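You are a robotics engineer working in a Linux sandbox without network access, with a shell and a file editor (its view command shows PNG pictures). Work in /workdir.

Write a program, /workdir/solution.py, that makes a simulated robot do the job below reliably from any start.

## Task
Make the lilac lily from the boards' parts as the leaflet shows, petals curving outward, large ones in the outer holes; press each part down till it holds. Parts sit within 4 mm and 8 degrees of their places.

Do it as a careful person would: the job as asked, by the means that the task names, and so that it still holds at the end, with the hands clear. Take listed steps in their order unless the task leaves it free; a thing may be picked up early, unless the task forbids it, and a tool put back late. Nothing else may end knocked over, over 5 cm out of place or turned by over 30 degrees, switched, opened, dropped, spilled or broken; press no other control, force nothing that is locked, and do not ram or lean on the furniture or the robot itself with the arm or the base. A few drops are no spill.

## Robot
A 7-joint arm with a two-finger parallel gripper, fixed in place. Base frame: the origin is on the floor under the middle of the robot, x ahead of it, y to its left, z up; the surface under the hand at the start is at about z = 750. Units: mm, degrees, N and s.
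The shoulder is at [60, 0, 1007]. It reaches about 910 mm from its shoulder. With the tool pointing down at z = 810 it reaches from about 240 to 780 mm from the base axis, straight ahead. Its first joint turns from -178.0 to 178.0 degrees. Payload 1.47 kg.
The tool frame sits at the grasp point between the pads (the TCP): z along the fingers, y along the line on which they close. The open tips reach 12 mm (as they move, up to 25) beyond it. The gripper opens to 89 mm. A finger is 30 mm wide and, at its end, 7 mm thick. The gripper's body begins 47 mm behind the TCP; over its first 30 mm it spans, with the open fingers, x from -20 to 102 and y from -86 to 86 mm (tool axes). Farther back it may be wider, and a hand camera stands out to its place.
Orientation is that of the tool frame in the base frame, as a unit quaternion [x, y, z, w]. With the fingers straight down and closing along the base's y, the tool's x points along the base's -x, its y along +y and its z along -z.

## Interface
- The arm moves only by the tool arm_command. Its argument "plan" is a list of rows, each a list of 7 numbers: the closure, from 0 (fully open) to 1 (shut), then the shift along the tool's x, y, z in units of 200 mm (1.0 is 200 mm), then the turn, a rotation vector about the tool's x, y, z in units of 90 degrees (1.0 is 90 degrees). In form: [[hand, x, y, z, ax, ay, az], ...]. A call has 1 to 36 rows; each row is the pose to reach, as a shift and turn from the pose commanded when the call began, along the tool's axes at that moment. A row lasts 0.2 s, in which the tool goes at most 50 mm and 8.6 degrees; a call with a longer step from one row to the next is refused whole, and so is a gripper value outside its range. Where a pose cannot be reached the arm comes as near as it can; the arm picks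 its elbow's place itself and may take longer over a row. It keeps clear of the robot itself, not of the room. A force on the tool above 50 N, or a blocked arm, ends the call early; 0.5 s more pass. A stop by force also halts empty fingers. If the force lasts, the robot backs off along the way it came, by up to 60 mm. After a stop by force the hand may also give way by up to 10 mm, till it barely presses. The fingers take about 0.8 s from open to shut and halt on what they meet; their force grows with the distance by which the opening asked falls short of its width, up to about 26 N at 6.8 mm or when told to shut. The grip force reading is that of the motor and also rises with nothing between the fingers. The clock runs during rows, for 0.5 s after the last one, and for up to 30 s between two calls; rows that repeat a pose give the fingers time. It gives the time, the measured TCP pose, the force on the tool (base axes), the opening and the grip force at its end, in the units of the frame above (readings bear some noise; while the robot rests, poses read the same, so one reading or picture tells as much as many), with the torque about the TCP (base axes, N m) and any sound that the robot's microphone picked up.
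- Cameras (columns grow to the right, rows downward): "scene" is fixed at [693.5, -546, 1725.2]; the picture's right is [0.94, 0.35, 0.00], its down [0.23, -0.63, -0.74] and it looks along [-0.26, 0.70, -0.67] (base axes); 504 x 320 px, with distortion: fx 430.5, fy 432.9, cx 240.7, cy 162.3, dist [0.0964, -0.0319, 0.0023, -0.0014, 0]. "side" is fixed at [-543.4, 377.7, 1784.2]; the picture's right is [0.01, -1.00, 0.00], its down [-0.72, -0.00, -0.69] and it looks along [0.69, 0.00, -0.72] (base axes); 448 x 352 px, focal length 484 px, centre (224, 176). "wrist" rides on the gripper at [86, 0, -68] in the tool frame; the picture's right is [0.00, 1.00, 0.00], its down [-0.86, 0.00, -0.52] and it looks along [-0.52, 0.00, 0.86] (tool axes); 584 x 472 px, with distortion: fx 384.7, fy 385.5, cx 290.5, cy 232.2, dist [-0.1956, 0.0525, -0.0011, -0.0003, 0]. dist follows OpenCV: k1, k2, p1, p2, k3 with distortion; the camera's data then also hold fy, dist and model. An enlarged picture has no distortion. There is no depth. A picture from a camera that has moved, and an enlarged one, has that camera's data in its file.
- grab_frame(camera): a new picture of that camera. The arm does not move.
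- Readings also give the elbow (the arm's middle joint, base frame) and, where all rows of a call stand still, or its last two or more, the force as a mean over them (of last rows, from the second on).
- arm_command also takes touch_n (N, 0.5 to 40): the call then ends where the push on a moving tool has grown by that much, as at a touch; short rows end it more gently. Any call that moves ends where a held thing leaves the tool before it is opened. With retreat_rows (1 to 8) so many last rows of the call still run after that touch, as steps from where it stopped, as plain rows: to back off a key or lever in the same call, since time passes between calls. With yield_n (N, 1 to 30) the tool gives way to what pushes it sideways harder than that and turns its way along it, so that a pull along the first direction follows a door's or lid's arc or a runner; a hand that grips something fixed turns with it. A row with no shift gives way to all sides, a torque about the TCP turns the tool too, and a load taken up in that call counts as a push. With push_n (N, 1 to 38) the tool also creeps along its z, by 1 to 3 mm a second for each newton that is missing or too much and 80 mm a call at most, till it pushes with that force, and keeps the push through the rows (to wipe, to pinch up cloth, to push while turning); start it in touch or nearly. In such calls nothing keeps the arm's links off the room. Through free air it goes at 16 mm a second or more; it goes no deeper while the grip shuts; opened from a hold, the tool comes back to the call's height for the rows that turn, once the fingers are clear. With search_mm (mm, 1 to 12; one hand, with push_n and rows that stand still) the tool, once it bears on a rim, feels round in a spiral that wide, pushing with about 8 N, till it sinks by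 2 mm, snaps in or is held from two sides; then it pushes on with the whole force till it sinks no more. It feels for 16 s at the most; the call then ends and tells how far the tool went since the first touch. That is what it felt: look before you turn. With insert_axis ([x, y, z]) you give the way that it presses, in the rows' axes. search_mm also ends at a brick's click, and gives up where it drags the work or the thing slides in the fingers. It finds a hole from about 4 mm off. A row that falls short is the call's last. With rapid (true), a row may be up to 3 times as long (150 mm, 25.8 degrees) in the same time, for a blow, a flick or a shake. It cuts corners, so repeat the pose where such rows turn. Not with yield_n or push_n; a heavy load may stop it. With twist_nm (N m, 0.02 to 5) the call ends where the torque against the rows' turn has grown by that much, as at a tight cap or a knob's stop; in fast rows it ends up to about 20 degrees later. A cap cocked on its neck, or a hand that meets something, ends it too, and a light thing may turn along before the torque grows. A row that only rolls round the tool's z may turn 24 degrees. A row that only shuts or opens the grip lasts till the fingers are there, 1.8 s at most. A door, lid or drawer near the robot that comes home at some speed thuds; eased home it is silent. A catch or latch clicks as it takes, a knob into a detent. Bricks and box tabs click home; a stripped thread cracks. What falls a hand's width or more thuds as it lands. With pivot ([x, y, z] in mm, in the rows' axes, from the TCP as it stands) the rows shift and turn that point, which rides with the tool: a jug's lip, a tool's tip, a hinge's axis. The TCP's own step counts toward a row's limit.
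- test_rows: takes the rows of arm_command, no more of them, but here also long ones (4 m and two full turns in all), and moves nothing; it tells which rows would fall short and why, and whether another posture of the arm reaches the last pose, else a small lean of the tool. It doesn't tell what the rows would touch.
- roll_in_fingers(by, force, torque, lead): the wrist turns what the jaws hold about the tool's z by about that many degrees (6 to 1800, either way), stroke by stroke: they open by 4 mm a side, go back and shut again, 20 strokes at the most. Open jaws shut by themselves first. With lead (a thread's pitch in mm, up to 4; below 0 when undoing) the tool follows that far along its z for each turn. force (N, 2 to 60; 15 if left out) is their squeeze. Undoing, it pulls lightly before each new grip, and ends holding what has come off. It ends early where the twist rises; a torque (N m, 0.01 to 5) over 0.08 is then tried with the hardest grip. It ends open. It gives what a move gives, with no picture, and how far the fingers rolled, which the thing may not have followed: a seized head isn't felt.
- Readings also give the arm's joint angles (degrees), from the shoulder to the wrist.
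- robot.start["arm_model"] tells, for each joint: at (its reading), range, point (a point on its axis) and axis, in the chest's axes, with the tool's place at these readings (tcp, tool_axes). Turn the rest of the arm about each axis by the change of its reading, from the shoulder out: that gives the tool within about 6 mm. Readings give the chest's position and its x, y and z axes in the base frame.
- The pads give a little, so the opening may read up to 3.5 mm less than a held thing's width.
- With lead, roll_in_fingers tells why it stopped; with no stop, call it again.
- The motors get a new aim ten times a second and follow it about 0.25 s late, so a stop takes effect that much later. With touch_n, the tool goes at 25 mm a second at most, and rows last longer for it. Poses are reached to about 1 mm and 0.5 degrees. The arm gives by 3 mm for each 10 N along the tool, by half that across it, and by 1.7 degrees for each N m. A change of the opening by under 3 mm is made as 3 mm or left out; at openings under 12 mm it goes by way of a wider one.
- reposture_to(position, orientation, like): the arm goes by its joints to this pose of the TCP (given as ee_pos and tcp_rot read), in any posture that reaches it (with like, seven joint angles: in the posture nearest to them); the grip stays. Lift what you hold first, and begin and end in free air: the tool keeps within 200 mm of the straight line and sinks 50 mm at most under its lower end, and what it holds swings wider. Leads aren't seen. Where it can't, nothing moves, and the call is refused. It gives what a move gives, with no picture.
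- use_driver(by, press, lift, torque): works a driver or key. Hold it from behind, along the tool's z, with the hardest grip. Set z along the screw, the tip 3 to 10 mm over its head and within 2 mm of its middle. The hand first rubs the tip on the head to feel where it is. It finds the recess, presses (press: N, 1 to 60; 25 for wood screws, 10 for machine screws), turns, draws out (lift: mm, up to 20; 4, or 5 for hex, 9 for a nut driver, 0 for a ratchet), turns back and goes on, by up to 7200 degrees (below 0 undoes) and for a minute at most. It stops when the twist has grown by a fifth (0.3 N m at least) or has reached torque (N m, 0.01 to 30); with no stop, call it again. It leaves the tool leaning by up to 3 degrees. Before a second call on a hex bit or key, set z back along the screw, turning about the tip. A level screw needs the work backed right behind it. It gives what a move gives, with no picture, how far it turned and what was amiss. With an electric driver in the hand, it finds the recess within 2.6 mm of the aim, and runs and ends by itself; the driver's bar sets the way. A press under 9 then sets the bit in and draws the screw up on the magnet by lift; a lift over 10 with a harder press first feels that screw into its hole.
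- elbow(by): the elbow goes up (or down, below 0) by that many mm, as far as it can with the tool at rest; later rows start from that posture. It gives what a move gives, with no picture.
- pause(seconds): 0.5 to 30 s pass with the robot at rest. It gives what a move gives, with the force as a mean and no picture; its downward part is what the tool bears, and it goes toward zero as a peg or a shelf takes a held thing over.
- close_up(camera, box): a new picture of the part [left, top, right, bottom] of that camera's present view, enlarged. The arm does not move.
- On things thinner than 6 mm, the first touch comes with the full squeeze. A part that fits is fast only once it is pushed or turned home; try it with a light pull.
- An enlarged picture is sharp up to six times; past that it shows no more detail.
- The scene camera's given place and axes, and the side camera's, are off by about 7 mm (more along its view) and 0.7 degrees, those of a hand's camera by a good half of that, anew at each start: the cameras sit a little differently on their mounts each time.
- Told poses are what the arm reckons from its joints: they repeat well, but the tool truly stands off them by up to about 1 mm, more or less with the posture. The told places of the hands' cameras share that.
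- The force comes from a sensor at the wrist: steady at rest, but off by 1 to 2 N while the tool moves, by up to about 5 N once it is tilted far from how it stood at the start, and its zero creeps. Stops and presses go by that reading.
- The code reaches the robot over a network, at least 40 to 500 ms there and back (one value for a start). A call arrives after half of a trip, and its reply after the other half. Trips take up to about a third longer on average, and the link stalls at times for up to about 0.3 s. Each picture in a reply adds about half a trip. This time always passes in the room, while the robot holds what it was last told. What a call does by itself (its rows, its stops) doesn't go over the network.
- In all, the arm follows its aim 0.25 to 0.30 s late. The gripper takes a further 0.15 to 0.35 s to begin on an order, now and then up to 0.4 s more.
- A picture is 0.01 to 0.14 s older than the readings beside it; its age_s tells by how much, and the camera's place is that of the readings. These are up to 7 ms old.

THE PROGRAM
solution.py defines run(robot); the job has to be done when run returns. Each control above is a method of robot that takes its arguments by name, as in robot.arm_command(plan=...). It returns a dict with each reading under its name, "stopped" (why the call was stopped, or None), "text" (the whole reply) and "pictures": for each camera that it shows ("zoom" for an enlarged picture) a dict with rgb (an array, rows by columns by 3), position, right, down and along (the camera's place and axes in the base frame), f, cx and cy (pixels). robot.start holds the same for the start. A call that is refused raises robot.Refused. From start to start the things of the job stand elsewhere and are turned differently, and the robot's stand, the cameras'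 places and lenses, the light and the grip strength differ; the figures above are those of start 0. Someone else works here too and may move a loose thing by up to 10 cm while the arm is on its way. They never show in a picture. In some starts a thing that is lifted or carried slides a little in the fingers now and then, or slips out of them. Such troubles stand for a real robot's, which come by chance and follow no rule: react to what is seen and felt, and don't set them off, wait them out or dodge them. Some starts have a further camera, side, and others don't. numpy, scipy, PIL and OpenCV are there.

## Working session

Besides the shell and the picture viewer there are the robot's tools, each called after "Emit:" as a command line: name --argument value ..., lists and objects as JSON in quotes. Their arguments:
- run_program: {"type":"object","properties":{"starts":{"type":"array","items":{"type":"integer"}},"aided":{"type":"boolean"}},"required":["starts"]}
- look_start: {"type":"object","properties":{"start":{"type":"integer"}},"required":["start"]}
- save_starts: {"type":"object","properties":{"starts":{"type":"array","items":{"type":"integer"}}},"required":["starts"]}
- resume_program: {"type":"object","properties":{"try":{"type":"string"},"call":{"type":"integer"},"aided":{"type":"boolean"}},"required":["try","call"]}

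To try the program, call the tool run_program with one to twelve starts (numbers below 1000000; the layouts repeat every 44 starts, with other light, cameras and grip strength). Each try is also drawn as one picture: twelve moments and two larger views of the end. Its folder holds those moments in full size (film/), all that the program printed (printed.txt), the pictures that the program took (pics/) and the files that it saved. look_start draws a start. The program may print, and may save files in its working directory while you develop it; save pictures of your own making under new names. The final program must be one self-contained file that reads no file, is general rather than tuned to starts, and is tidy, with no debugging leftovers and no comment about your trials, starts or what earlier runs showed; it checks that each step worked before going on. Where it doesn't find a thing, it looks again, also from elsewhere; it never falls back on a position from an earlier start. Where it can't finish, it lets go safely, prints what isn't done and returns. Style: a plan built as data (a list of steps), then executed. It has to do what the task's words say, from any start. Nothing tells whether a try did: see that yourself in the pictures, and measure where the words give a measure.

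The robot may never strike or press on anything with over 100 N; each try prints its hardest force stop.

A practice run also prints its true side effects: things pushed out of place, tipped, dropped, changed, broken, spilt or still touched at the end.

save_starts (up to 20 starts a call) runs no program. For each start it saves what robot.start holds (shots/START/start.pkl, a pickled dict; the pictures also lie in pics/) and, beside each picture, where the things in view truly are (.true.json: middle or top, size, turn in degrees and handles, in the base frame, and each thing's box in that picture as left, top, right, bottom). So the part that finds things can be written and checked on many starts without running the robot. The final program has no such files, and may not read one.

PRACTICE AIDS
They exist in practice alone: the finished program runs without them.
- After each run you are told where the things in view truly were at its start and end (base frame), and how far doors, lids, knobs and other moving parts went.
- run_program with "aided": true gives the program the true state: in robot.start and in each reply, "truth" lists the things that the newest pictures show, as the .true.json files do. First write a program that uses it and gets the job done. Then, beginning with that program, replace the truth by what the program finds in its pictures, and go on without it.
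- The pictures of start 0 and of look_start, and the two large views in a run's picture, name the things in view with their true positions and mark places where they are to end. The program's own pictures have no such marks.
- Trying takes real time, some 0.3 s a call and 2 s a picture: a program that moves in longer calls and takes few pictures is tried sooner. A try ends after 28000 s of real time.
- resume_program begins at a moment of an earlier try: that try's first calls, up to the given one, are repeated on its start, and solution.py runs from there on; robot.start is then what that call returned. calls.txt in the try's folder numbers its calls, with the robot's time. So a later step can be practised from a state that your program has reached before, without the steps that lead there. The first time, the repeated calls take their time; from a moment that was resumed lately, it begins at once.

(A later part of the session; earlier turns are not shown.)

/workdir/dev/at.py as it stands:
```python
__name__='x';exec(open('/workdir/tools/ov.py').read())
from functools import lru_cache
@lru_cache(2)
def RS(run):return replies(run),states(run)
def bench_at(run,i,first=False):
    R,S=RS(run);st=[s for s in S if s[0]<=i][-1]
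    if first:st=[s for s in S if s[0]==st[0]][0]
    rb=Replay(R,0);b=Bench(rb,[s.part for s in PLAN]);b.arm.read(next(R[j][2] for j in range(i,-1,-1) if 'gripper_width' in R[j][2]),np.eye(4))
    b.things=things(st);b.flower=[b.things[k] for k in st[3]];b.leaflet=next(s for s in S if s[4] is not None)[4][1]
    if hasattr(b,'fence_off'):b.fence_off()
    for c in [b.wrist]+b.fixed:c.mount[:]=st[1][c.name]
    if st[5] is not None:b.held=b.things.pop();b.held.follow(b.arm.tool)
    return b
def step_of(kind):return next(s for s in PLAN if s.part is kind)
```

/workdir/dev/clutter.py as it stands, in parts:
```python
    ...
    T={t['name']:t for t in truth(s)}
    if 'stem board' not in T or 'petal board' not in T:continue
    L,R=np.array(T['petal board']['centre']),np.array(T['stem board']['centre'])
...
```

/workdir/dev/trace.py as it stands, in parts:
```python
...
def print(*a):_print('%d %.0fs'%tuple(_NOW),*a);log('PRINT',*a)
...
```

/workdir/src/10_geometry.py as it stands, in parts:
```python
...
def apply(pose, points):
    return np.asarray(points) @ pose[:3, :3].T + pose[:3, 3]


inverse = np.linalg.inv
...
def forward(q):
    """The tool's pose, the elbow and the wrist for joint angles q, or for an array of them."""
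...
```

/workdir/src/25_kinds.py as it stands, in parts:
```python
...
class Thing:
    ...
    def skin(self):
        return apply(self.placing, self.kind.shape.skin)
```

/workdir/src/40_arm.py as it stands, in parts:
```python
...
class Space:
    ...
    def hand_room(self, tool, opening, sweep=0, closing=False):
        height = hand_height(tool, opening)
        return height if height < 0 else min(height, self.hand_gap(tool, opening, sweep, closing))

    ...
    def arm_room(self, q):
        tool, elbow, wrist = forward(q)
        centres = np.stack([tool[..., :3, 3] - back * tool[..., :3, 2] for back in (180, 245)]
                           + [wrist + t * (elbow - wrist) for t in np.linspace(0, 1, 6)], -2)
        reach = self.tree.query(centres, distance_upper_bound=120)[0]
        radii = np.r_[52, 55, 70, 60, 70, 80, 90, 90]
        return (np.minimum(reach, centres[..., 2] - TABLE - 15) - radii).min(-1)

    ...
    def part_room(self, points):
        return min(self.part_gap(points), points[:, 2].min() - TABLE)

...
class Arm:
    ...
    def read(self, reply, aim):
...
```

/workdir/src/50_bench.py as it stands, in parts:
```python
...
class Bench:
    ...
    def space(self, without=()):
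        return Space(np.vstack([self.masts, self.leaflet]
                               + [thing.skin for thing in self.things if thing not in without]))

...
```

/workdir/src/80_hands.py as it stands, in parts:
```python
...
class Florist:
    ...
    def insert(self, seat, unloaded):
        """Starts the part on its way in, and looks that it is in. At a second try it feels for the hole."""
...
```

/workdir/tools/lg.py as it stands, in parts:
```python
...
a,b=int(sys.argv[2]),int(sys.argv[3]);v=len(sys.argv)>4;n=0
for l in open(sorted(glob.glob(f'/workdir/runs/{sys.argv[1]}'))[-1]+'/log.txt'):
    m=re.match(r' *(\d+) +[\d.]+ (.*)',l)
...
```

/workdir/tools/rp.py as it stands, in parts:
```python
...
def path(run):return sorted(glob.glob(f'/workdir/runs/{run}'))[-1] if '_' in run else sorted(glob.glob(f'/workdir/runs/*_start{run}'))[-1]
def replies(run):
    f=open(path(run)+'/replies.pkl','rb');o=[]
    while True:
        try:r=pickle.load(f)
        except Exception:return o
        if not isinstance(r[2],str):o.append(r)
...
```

```bash
cd /workdir && python tools/lg.py 027_start7 564 570 v | cut -c1-170; python tools/lg.py 027_start7 348 361 v | cut -c1-170; OMP_NUM_THREADS=1 python tools/ov.py 3 0.75 027_start23:431-433,438-440,642-644 027_start7:352-354
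```

```text
564 . swing [53.6 14.3 -2.5 128 -65 45.1 16.2] dq 71 dt 2.7 off 1
564 > line_up board [240 40 1] final=False up [78 39 48] yaw 116
564 < check_hold [0 0 0 0 0 0]
565 r5 {touch_n: 4} [456.3 313.9 842] F [-0.7 0.9 0.4] w 2.60 24.70 TOUCH
565 < check_hold [0 0 0 0 0 0]
566 r4 {touch_n: 4} [456 314.1 841.8] F [-0.4 0.4 0.7] w 2.60 24.50 TOUCH
566 < check_hold [0 0 0 0 0 0]
567 r4 {touch_n: 4} [455.1 313.6 839.7] F [-0.2 -0.1 2] w 2.60 24.20 TOUCH
567 < check_hold [0 0 0 0 0 -0]
568 r4 {touch_n: 4} [456 313.6 841.5] F [-1.2 0.9 2.8] w 2.60 24.20 TOUCH
569 r1 [456.2 313.4 842.1] F [-0.6 0.9 0.2] w 2.60 25.10
569 PRINT small: it could not be lined up
349 < find_again holder@[561.8 428.2 749.6] err[-0.3 -1.8 -0.4] tilt 0/0 yaw -4/154
350 . swing [45.9 8.8 6.2 115.1 19.2 59.5 -106.8] dq 7 dt 4.4 off 1
351 . swing [75.3 7.2 9 138.8 -72.7 61.1 -73.5] dq 92 dt 2.9 off 5
351 > line_up board [75 -45 9.5] final=False up [0 0 100] yaw 60
354 in_hand 0.78 sc 0.49 large@[290.2 390.1 798.5] err[-0.1 -2.4 0.6] tilt 20/21 yaw 18/17
354 < check_hold [-2.5 -2.2 4.5 -5.8 -1.9 7.6]
354 fit confirm 0.20 [-0.2 0.2 0 0 0 -0.6] board@[275 462.9 750.1] err[-9 -9.1 0.1] tilt 0/0 yaw -46/-46
357 < find_again board@[283.8 471.1 750.1] err[-0.2 -0.9 0.1] tilt 0/0 yaw -46/-46
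358 r1 [269 384.6 864.1] F [-0.7 -0.6 -0.1] w 4.50 26.70
358 PRINT large: its seat has been moved
360 < find_again holder@[561.8 428.2 749.6] err[-0.3 -1.8 -0.4] tilt 0/0 yaw -4/154
361 . swing [91.7 19.7 1.3 122.4 -63.5 70.9 -73.8] dq 19 dt 2.7 off 3
361 > line_up board [0 -45 9.5] final=False up [0 0 100] yaw 60
```

View /workdir/view/m.png

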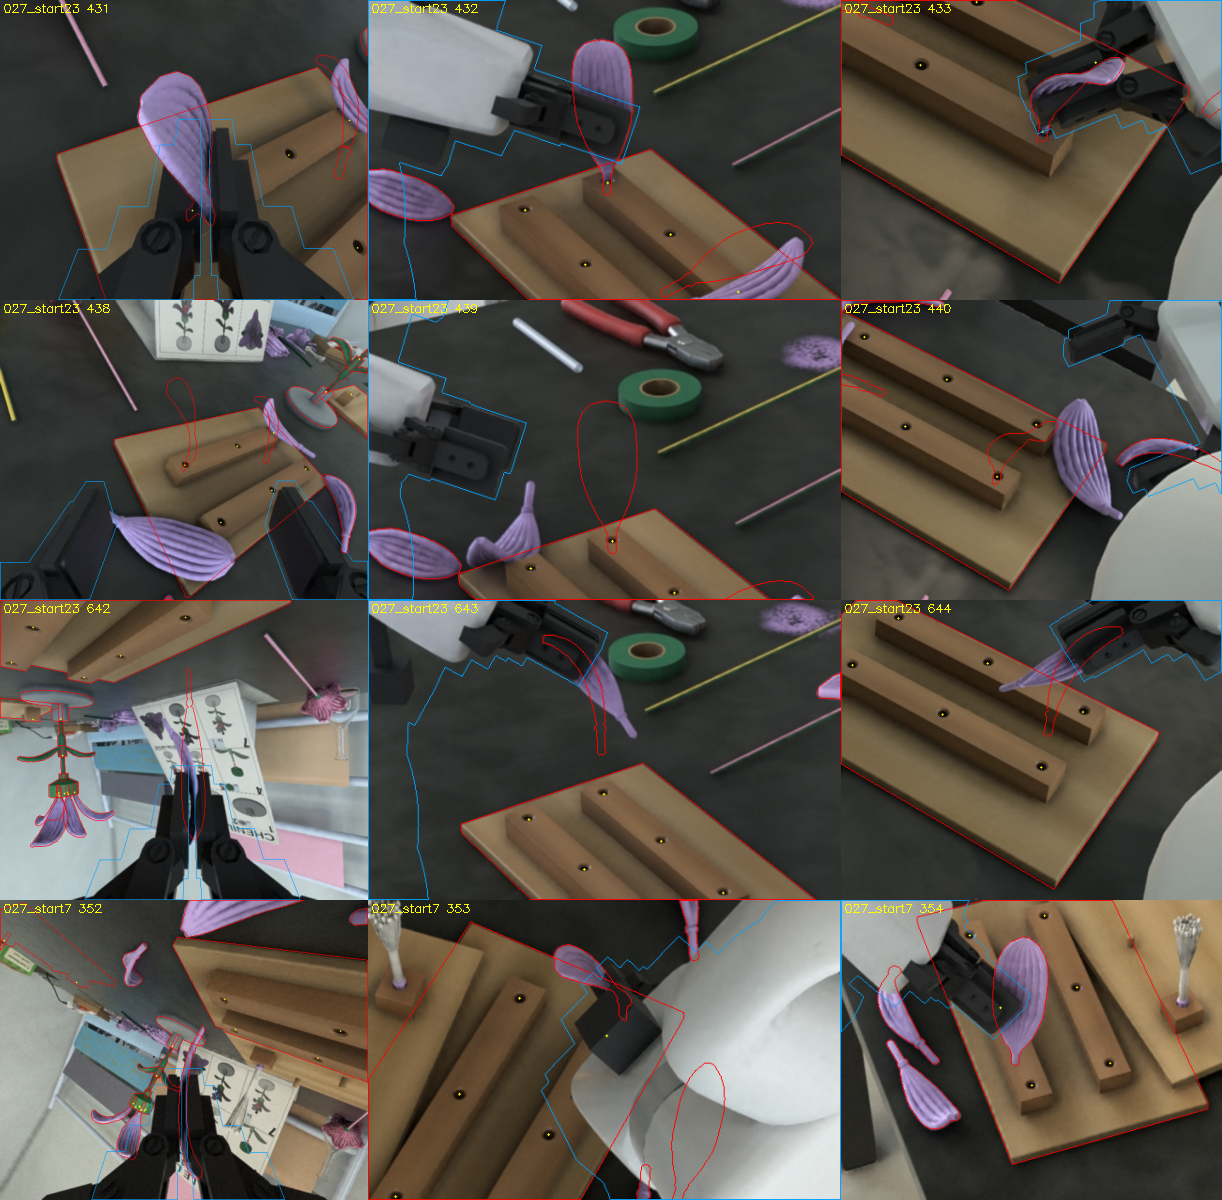

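```bash
cd /workdir && cat > tools/moved.py <<'E'
# moved.py RUN... : when boards / holder truly moved
import sys,glob;sys.path.insert(0,'/workdir/tools')
from rp import *
for pat in sys.argv[1:]:
  for d in sorted(glob.glob('/workdir/runs/'+pat)):
    last={};o=''
    for i,(n,kw,r) in enumerate(replies(d.split('/')[-1])):
        for t in r.get('truth') or []:
            if t['name'] in('stem board','petal board','iron stem holder','lily leaflet'):
                c=np.r_[t['centre'],t['yaw']];p=last.get(t['name'],(i,c))
                if abs(c-p[1]).max()>2.5:o+=' | %s %d-%d %s'%(t['name'][:5],p[0],i,(c-p[1]).astype(int).tolist());last[t['name']]=(i,c)
                else:last[t['name']]=(i,p[1])
    print(d.split('/')[-1],o)
E
python tools/moved.py '027*'; python tools/lg.py 027_start7 277 350 v | grep -v "fit\|check_hold" | cut -c1-130
```

```text
027_start13  | petal 246-247 [3, -2, 0, 0] | stem  383-384 [0, 7, 0, -1] | petal 434-435 [3, 0, 0, -1] | iron  443-444 [-7, -10, 0, 14]
027_start19  | petal 225-226 [-3, -2, 0, -1] | petal 425-426 [3, -1, 0, -1]
027_start23  | petal 167-168 [-3, -1, 0, 1]
027_start7  | stem  71-72 [4, -3, 36, -1] | stem  74-75 [6, -3, 122, -1] | stem  75-76 [-237, 417, -11, 0] | stem  76-77 [-16, 5, -132, 6] | stem  77-78 [-1, 1, -7, -1] | stem  285-286 [-3, -1, 0, 0] | petal 341-342 [6, 8, 0, 0] | stem  341-342 [10, 8, 0, -1]
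277 . swing [44 -2.8 12.6 151.3 115.4 37 5.9] dq 131 dt 3.7 off 11
277 > line_up board [0 -45 9.5] final=False up [0 0 100] yaw 160
280 in_hand 0.69 sc 0.48 large@[231.6 428.1 802] err[0.4 -0.9 0.4] tilt 18/19 yaw 116/114
283 < find_again board@[275.5 462.5 750.4] err[-0.5 -0.5 0.4] tilt 0/0 yaw -46/-46
284 r5 {touch_n: 4} [239.2 411.4 841.3] F [0 0.6 1.1] w 4.80 26.40
285 r10 {touch_n: 3} [239.9 410.8 829.2] F [-0.6 0.2 0.9] w 4.80 26.00 TOUCH
285 < lower False h 14.2
286 r6 {push_n: 7.1} [239.1 410.6 820.9] F [-0.2 -0.1 1] w 4.80 26.40
289 in_hand 0.64 sc 0.48 large@[232.9 426.1 761.6] err[0 -2.5 0.8] tilt 17/19 yaw 116/112
289 < insert [0 -0.8 6.7]
290 r2 {touch_n: 4} [239.1 410.8 818.3] F [0 0.2 0.7] w 4.80 26.00 TOUCH
290 < lower True h 4.1
291 r1 [239.1 410.8 818.4] F [0 0.4 0.4] w 36.80 0.00
292 r6 [243.5 360.9 852.3] F [-0.4 0.1 0.7] w 36.80 0.10
293 r1 [243.5 361.1 851.8] F [0.1 0 0.3] w 89.00 0.10
296 < inspect True [-0.4 -1.1 0.3 -2.3 1.5 11.1] up [-3 -3.7 99.9]
296 < choose_pick large@[244 431 759] err[-0.5 -1.1 1.2] tilt 3/2 yaw 125/125 cost 22/0 up [-3 -3.7 99] hold [0 28 76] z [0 0 -100
297 . swing [41.3 -22.4 9.7 160.3 98.3 38.9 25.3] dq 20 dt 3.3 off 0
298 . swing [91.8 -1.3 -20.9 129.4 -4 51.2 37.7] dq 103 dt 3.1 off 10
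302 r1 [213.9 414.5 905.5] F [-0.5 -0.1 0] w 51.50 0.10
303 r2 [216.6 414 869.9] F [-0.5 -0.1 0.4] w 51.50 0.00
304 r9 {touch_n: 5} [217.1 414.6 834.6] F [-0.1 0 0.2] w 51.50 0.10
305 r1 [217.3 414.8 835] F [-1.1 -0.2 2] w 17.30 27.20
306 r3 [217.3 414.7 834.9] F [-0.7 0.2 2.4] w 17.30 27.50
307 r6 [217.5 414.5 894.3] F [-0.6 0.4 0.1] w 17.30 27.90
310 in_hand 0.87 sc 0.47 large@[243.4 431.8 817.4] err[-0.9 -0.4 -0.4] tilt 3/2 yaw 127/126
312 < find_again holder@[561.8 428.7 749.3] err[-0.2 -1.3 -0.7] tilt 0/0 yaw -4/154
313 . swing [38.7 38.4 -4.1 34.7 2.1 107.3 -82] dq 118 dt 6.5 off 1
314 . swing [38.1 46.3 -3.4 36.9 1.9 97.3 -82] dq 10 dt 1.3 off 0
314 > line_up calyx [-14 -8.3 20] final=True up [0 0 100] yaw 120
317 in_hand 0.85 sc 0.47 large@[567.8 414.6 964.8] err[-1.7 -1.6 0.1] tilt 0/0 yaw -151/-152
318 r5 {touch_n: 4} [584.6 389.1 1021.7] F [-0.4 0.4 -0.1] w 17.30 27.50
319 r10 {touch_n: 3} [584.8 388.8 1002.1] F [-0.5 0.1 0.4] w 17.30 27.40
319 < lower True h 8.2
322 in_hand 0.83 sc 0.47 large@[567.4 413.4 925.4] err[-2.7 -1.6 0.5] tilt 0/0 yaw -150/-151
322 < insert [-1.1 0 8.9]
323 r3 {touch_n: 4} [584.9 388.9 996] F [-0.3 -0.4 0.6] w 17.30 28.10 TOUCH
323 < lower False h 2.8
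324 r6 {push_n: 15.9} [585.5 388.7 994.1] F [-2.1 -3 15.7] w 17.30 27.40 snap
325 r1 [585.2 388.8 994.1] F [-0.9 -1.7 9.9] w 17.30 28.00
326 r1 [585.3 388.9 994.2] F [-1.2 -0.7 6.5] w 17.30 28.00
327 r1 [584.9 388.9 994.5] F [-0.4 -0.6 3.9] w 17.30 27.90
328 r1 [584.9 388.6 991] F [-0.7 -0.1 0.7] w 44.80 0.00
329 r4 [585.1 390.1 1030.9] F [-0.6 0.3 0.3] w 44.80 0.00
330 r1 [584.8 390.2 1031.6] F [-0.4 -0.1 0.3] w 89.00 0.10
333 < inspect True [0.2 -0.9 1.6 -0.9 0.1 -0.4] up [-0.2 -1.5 100]
333 < carry_out ======== large None cpu 4.1
333 < choose_pick large@[276 454 759] err[0.9 -0.9 0.8] tilt 54/54 yaw -94/-94 cost 64/16 up [-73 -33 58] hold [-20 22 60] z [81 -
334 . swing [43.1 3.9 6.6 98.1 15.3 80.2 -99.9] dq 55 dt 4.4 off 6
335 . swing [47.4 12.4 3.4 118 19 53 -107.9] dq 27 dt 1.7 off 2
339 r1 [332.8 412.9 876] F [-0.1 0.3 0.6] w 44.20 0.10
340 r2 [324.7 417.4 842.7] F [0 0.4 0.6] w 44.20 0.00
341 r9 {touch_n: 5} [315.9 422.8 808.6] F [-0.4 0.2 0.7] w 44.20 0.10
342 r1 [316.1 422.8 808.7] F [-0.6 0.1 0.5] w 6.10 27.20
343 r3 [316.1 422.8 808.7] F [-0.3 0.2 0.4] w 4.50 26.30
344 r7 [315.7 422.8 869.2] F [-0.3 -0.2 0.4] w 4.50 26.00
347 in_hand 0.85 sc 0.48 large@[290.7 468.7 825.8] err[-1.7 -2.3 1] tilt 75/77 yaw -41/-34
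349 < find_again holder@[561.8 428.2 749.6] err[-0.3 -1.8 -0.4] tilt 0/0 yaw -4/154
350 . swing [45.9 8.8 6.2 115.1 19.2 59.5 -106.8] dq 7 dt 4.4 off 1
```

```bash
cd /workdir && python tools/lg.py 027_start7 62 88 v | cut -c1-150; OMP_NUM_THREADS=1 python tools/ov.py 3 0.75 027_start7:64-67,73-74,82-88
```

```text
62 fit confirm 0.72 [-0.2 -0.1 0 0 0 -0] stem@[563 428.8 769.7] err[0.5 -1.1 -0.3] tilt 0/0 yaw -48/-40
62 fit inspect 0.75 stem@[562.3 428.7 769.4] err[-0.1 -1.2 -0.6] tilt 0/0 yaw -48/-40
62 < inspect True [0.3 0.4 0.2 0.2 -0.3 0.9] up [0.5 0.4 100]
62 < carry_out ======== stem None
62 < choose_pick leaf pair@[631 149 757] err[0.1 -0.6 -0.1] tilt 1/0 yaw -40/-40 cost 51/40 up [0.3 -1.9 100] hold [67 2.7 35] z [-0.3 1.9 -100] w 20 
63 . swing [9.9 37.9 -0.2 80.8 0.1 61.6 39.8] dq 32 dt 4.9 off 1
66 fit pick_up 0.92 [-0.5 0.3 0.1 1 -0.6 0.2] leaf pair@[630.6 149.7 757.9] err[-0.4 -0.3 0] tilt 0/0 yaw -40/-40
67 r1 [684.5 108.6 862.8] F [-0.3 -0.2 -0.1] w 34.60 0.00
68 r2 [683.6 108.6 828.2] F [0.1 -0.2 0.1] w 34.60 0.10
69 r9 {touch_n: 5} [684.6 108.6 792.8] F [-0.7 -0.3 0] w 34.60 0.00
70 r1 [684.8 108.7 793.1] F [0.1 0.2 -0.2] w 13.10 27.80
71 r3 [684.7 108.6 793.1] F [-0.6 -0.1 0.2] w 13.10 27.90
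72 r7 [684.4 108 853.1] F [0 -0.1 -2.2] w 13.10 27.50
72 < check_hold [0 0 0 0 0 -0]
74 < find_again holder@[561.8 428.6 749.2] err[-0.2 -1.4 -0.8] tilt 0/0 yaw -4/154
75 . swing [9.6 33.1 0 67.8 0.7 78.4 38.9] dq 20 dt 2.7 off 0
76 . swing [53 39.2 2 57.8 -1.1 82.4 91] dq 51 dt 2.3 off 3
77 . swing [54.8 45 -1.2 76.7 1.6 58 89.5] dq 25 dt 1.6 off 1
77 > line_up board [0 160 1] final=False up [0 0 100] yaw 0
77 < check_hold [0 0 0 0 0 -0]
78 r4 {touch_n: 4} [443.4 528.7 802.4] F [-0.3 -0.3 -1.5] w 12.50 28.00 TOUCH
78 < check_hold [0 0 0 0 0 -0]
79 r2 {touch_n: 4} [444.4 530.4 800.7] F [0.5 -0.4 -0.9] w 12.50 27.20 TOUCH
79 < check_hold [0 0 0 0 0 -0]
80 r1 {touch_n: 4} [444.3 530.2 800.1] F [0.4 0 -0.5] w 12.50 27.60 TOUCH
80 < check_hold [0 0 0 0 0 -0]
81 r1 {touch_n: 4} [444.5 529.8 799] F [1.9 1.1 2.5] w 12.50 28.20
82 r5 {touch_n: 4} [444.8 529 792.4] F [0.4 -0.2 -0.1] w 12.20 28.40 TOUCH
82 < lower False h 6.1
83 r1 [443 529.3 791.8] F [-0.5 -0.1 0.1] w 28.50 0.00
84 r3 [442.8 529.5 821.6] F [-0.3 -0.2 -0.4] w 28.50 0.00
85 r1 [443 529.3 821.6] F [-0.3 -0.4 -0.1] w 89.00 0.10
88 fit confirm 0.22 [-0.9 -0.1 -0.2 0 0 0.3] board@[276.5 463.4 750] err[0.5 -0.6 0] tilt 0/0 yaw -46/-46
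88 fit inspect 0.70 leaf pair@[386.6 570.1 762.2] err[1.3 -0.3 -3.6] tilt 3/1 yaw -37/-36
88 < inspect False [-0.3 -6.7 11.3 -1.1 -3 8.6] up [5 -2.3 99.8]
88 < choose_pick leaf pair@[386 570 762] err[1.3 -0.3 -3.6] tilt 3/1 yaw -37/-36 cost 14/0 up [5 -2.3 99] hold [0 0 29] z [0 0 -100] w 14 open 29 tilt
```

View /workdir/view/m.png

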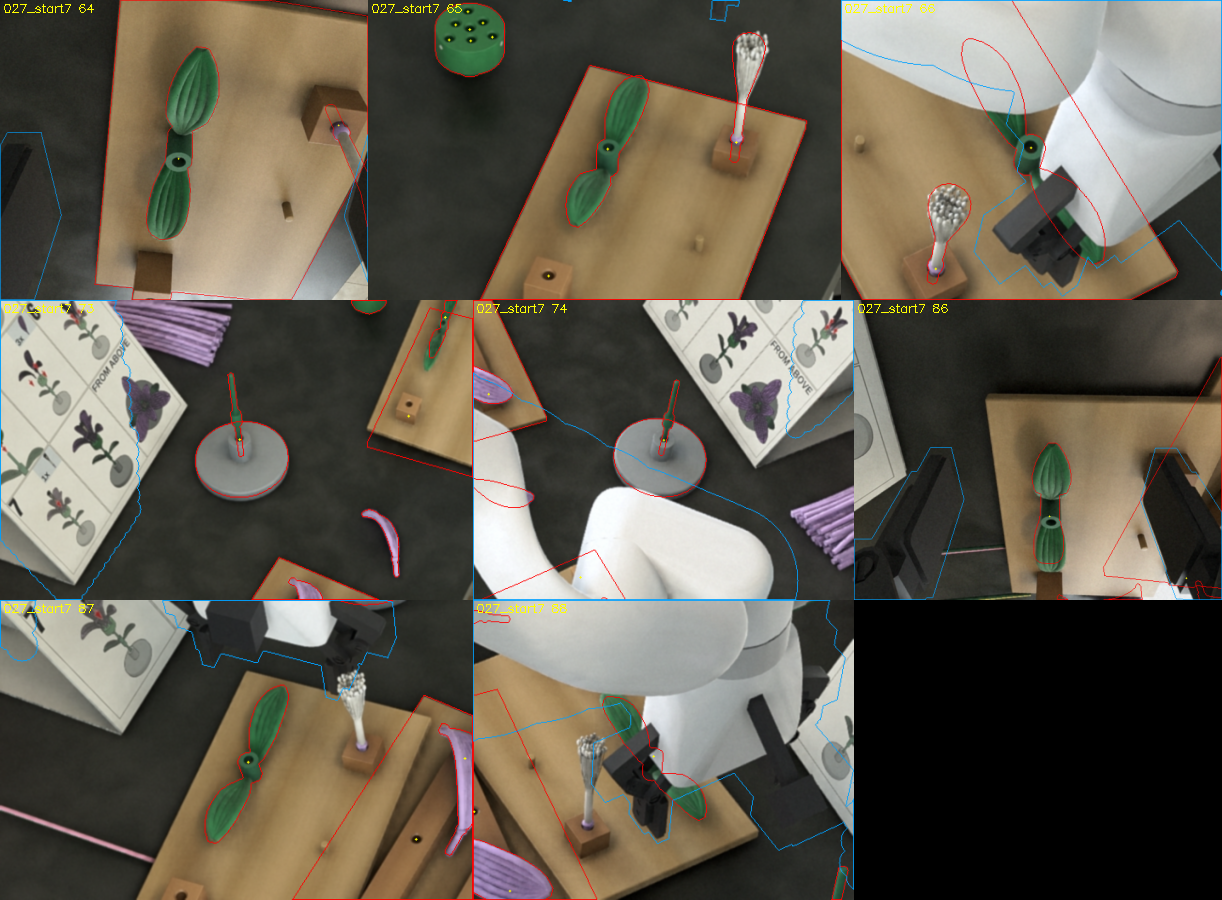

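```bash
cd /workdir; python tools/lg.py 027_start13 436 446 v | cut -c1-150;  python tools/lg.py 027_start13 378 389 v | cut -c1-150; cat > /tmp/r3.py <<'E'
exec(open('/workdir/dev/at.py').read())
run='027_start13';b=bench_at(run,443);R,S=RS(run);sp=b.space();load=apply(inverse(b.held.tool),b.held.skin[::5])
q0,q1=np.array(R[443][2]['joint angles']),np.array(R[444][2]['joint angles']);print(q0,q1,np.array(R[444][1]['like']),R[444][2]['text'][:300])
for e in (q1,np.array(R[444][1]['like'])):
  print([(round(float(sp.arm_room(q))),round(sp.hand_room(forward(q)[0],5)),round(sp.part_room(apply(forward(q)[0],load)))) for q in np.linspace(q0,e,20)])
E
OMP_NUM_THREADS=1 python /tmp/r3.py; grep -h "swing" runs/027*/log.txt | awk '{for(i=1;i<=NF;i++)if($i=="off")print $(i+1)}' | sort -n | uniq -c | tr '\n' ';'
```

```text
436 r3 [138.5 424 788.5] F [-0.7 0.8 0.7] w 4.50 25.60
437 r7 [138.7 423.6 848.5] F [-0.5 0.8 0.5] w 4.00 26.00
440 in_hand 0.75 sc 0.49 small@[105.1 483.8 817.8] err[-1.6 -0.5 0.7] tilt 84/84 yaw -60/-87
440 < check_hold [0.2 -0.6 -1.1 -0.8 -0.2 6]
442 < find_again holder@[531.9 323.6 749.5] err[-1.1 0.6 -0.5] tilt 0/0 yaw 3/-33
443 . swing [69.2 -16 1.3 121.5 19.6 68.5 -73.9] dq 34 dt 2.7 off 2
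444 . swing [-5.6 -5.1 2.1 126.8 81.4 52.8 51.3] dq 125 dt 4.1 off 2
445 . swing [-5.5 14.4 2.2 130.5 99.1 52.2 21.9] dq 29 dt 1.4 off 2
445 > line_up stem board [-85 35 19] final=False up [0 0 100] yaw 100
378 r5 {touch_n: 4} [612.3 104.9 858.4] F [-0.2 0.8 0.2] w 6.10 27.70
379 r10 {touch_n: 3} [612.2 104.9 839.7] F [-0.2 0.8 0.4] w 6.10 27.40
379 < lower True h 7.5
382 in_hand 0.77 sc 0.48 large@[617.2 119.4 764] err[-1.5 1.6 1] tilt 20/21 yaw -161/-160
382 < check_hold [0.6 -1.2 -3.7 -0.4 -5.1 -2.2]
382 fit confirm 0.94 [-0.1 0 0 0 0 -0] stem board@[655 53 750.3] err[-0.9 1 0.3] tilt 0/0 yaw -40/-40
382 < insert [-0.1 -0.1 7.6]
383 r2 {touch_n: 4} [612.6 104.9 836.9] F [-0.6 0.8 0.9] w 6.10 27.00 TOUCH
383 < lower True h 4.9
384 r1 [612.1 104.6 836.9] F [-0.2 0.8 0.3] w 38.70 0.10
385 r5 [568.6 70.6 860] F [-0.4 0.9 0.2] w 38.70 0.10
386 r1 [568.9 70.7 860.1] F [-0.1 1 0.2] w 88.80 0.10
389 fit confirm 0.23 [-0.8 0.8 -0.4 0 0 2] stem board@[654.3 53.8 749.9] err[-1.6 -5.2 -0.1] tilt 0/0 yaw -38/-41
389 fit inspect 0.78 large@[611.9 143.3 771.3] err[-1.4 0.8 1.2] tilt 10/8 yaw -160/-161
389 < inspect False [-5.7 -7.8 1.6 -9 -3.7 -2.3] up [6.8 -15.6 98.6]
389 < choose_pick large@[611 143 771] err[-1.4 0.8 1.2] tilt 10/8 yaw -160/-161 cost 13/0 up [6.8 -15 98] hold [0 22 71] z [0 0 -100] w 37 open 51 til
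[ 69.2 -16.    1.3 121.5  19.6  68.5 -73.9] [ -5.6  -5.1   2.1 126.8  81.4  52.8  51.3] [ -7.1  -5.3   3.7 126.9  81.3  52.6  51.4] time_s: 483.7
ee_pos: [593.1, 116.5, 1060.2]
tcp_rot: [-0.503, 0.676, 0.183, 0.506]
ft_force: [-0.7, 1.2, 0.0]
wrist_torque: [-0.07, -0.05, -0.21]
gripper_width: 4.0
gripper_force: 26.2
joint angles: [-5.6, -5.1, 2.1, 126.8, 81.4, 52.8, 51.3]
elbow: [85.9, -0.9, 1304.0]
chest position: [0.0, -0.0, 1
[(413, 20, 40), (408, 20, 40), (404, 20, 40), (399, 20, 40), (395, 20, 40), (390, 20, 40), (386, 20, 40), (381, 20, 40), (377, 20, 40), (372, 20, 40), (367, 20, 40), (362, 20, 40), (357, 20, 26), (352, 20, 35), (347, 20, 27), (341, 20, 37), (336, 20, 40), (330, 20, 40), (324, 20, 40), (318, 20, 40)]
[(413, 20, 40), (408, 20, 40), (404, 20, 40), (400, 20, 40), (395, 20, 40), (391, 20, 40), (386, 20, 40), (382, 20, 40), (377, 20, 40), (372, 20, 40), (368, 20, 40), (363, 20, 40), (358, 20, 26), (353, 20, 35), (347, 20, 27), (342, 20, 38), (337, 20, 40), (331, 20, 40), (325, 20, 40), (319, 20, 40)]
     93 0;    163 1;     65 2;     40 3;     15 4;     19 5;      9 6;      2 7;      7 8;      5 9;      3 10;      3 11;      2 13;      1 16;      1 17;      1 20;      1 21;      1 23;      1 26;      1 27;      1 32;      1 38;      1 42;
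```

```bash
cd /workdir && python tools/moved.py '01[89]*' '02[0-6]*' | cut -c1-330; python tools/lg.py 027_start13 445 449 v | cut -c1-150
```

```text
018_start0 
018_start10  | petal 92-93 [-7, -3, 0, -2]
018_start23 
018_start24 
019_start0 
019_start10  | petal 175-176 [3, 2, 0, 0]
019_start23  | petal 142-143 [-8, -3, 0, 0] | petal 179-180 [3, 1, 0, 0]
019_start24  | petal 175-176 [-2, -3, 0, 1]
020_start0 
020_start10 
020_start23 
020_start24 
021_start0 
021_start13  | iron  68-69 [-21, 1, 0, 2]
021_start17 
021_start23 
022_start0 
023_start0 
023_start23 
024_start0 
024_start13  | petal 270-271 [6, 4, 0, 0] | petal 311-312 [6, -1, 0, 1] | petal 312-313 [2, -3, 0, -1] | petal 329-330 [5, 3, 0, 1] | petal 330-331 [3, -2, 0, 0] | petal 347-348 [3, 2, 0, 0] | petal 348-349 [4, -3, 0, 0] | petal 419-420 [3, -3, 0, 0]
024_start17  | petal 165-166 [-3, -1, 0, 1] | petal 201-202 [-4, 4, 0, 0] | iron  351-352 [-1, 2, 3, -2] | iron  353-354 [-3, 0, -3, -3]
024_start23  | petal 222-223 [-3, 1, 0, 1] | petal 240-241 [-3, 1, 0, 0] | iron  259-260 [-1, -1, 3, 0] | iron  260-261 [4, -4, -3, -6] | petal 293-294 [-3, -5, 0, 0] | petal 432-433 [-8, 6, 0, 2]
025_start0  | petal 34-35 [1, -4, 0, 1] | petal 247-248 [0, 3, 0, 2]
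025_start13  | petal 187-188 [0, 4, 0, 0]
025_start17  | petal 153-154 [12, -6, 0, -2]
025_start23  | petal 241-242 [-7, -5, 0, 2] | petal 242-243 [-1, -5, 0, 0]
026_start0  | petal 161-162 [0, 3, 0, 1]
026_start13  | petal 116-117 [2, 7, 0, -1] | petal 155-156 [4, -1, 0, 3]
026_start17  | iron  59-60 [-55, -5, 0, -1] | petal 89-90 [2, 3, 0, 0] | petal 261-262 [0, 3, 0, 0]
026_start23  | petal 189-190 [58, 44, 0, -15]
445 . swing [-5.5 14.4 2.2 130.5 99.1 52.2 21.9] dq 29 dt 1.4 off 2
445 > line_up stem board [-85 35 19] final=False up [0 0 100] yaw 100
448 in_hand 0.85 sc 0.48 small@[595.5 140.3 812] err[-1.2 0.1 -0.2] tilt 16/15 yaw 64/61
448 < check_hold [0.2 0.1 -0.7 -3.7 -0.5 6.8]
448 fit confirm 0.23 [-0.5 0.5 -0.3 0 0 0.1] stem board@[653.9 54.3 749.6] err[-1 -4.7 -0.4] tilt 0/0 yaw -38/-41
```

```bash
cd /workdir && ls && wc src/*
```

```text
__pycache__
dev
exp
pics
runs
shots
solution.py
src
src019
src024
src026
start0
tools
view
  200  1115  7538 src/10_geometry.py
   93   538  4552 src/20_shapes.py
  106   597  4289 src/25_kinds.py
  383  2261 19804 src/30_vision.py
  218  1143  9931 src/40_arm.py
  274  1564 13661 src/50_bench.py
  105   673  4906 src/60_grips.py
  177  1232  9568 src/70_planner.py
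  251  1220 11838 src/80_hands.py
   44   206  1655 src/90_plan.py
 1851 10549 87742 total
```

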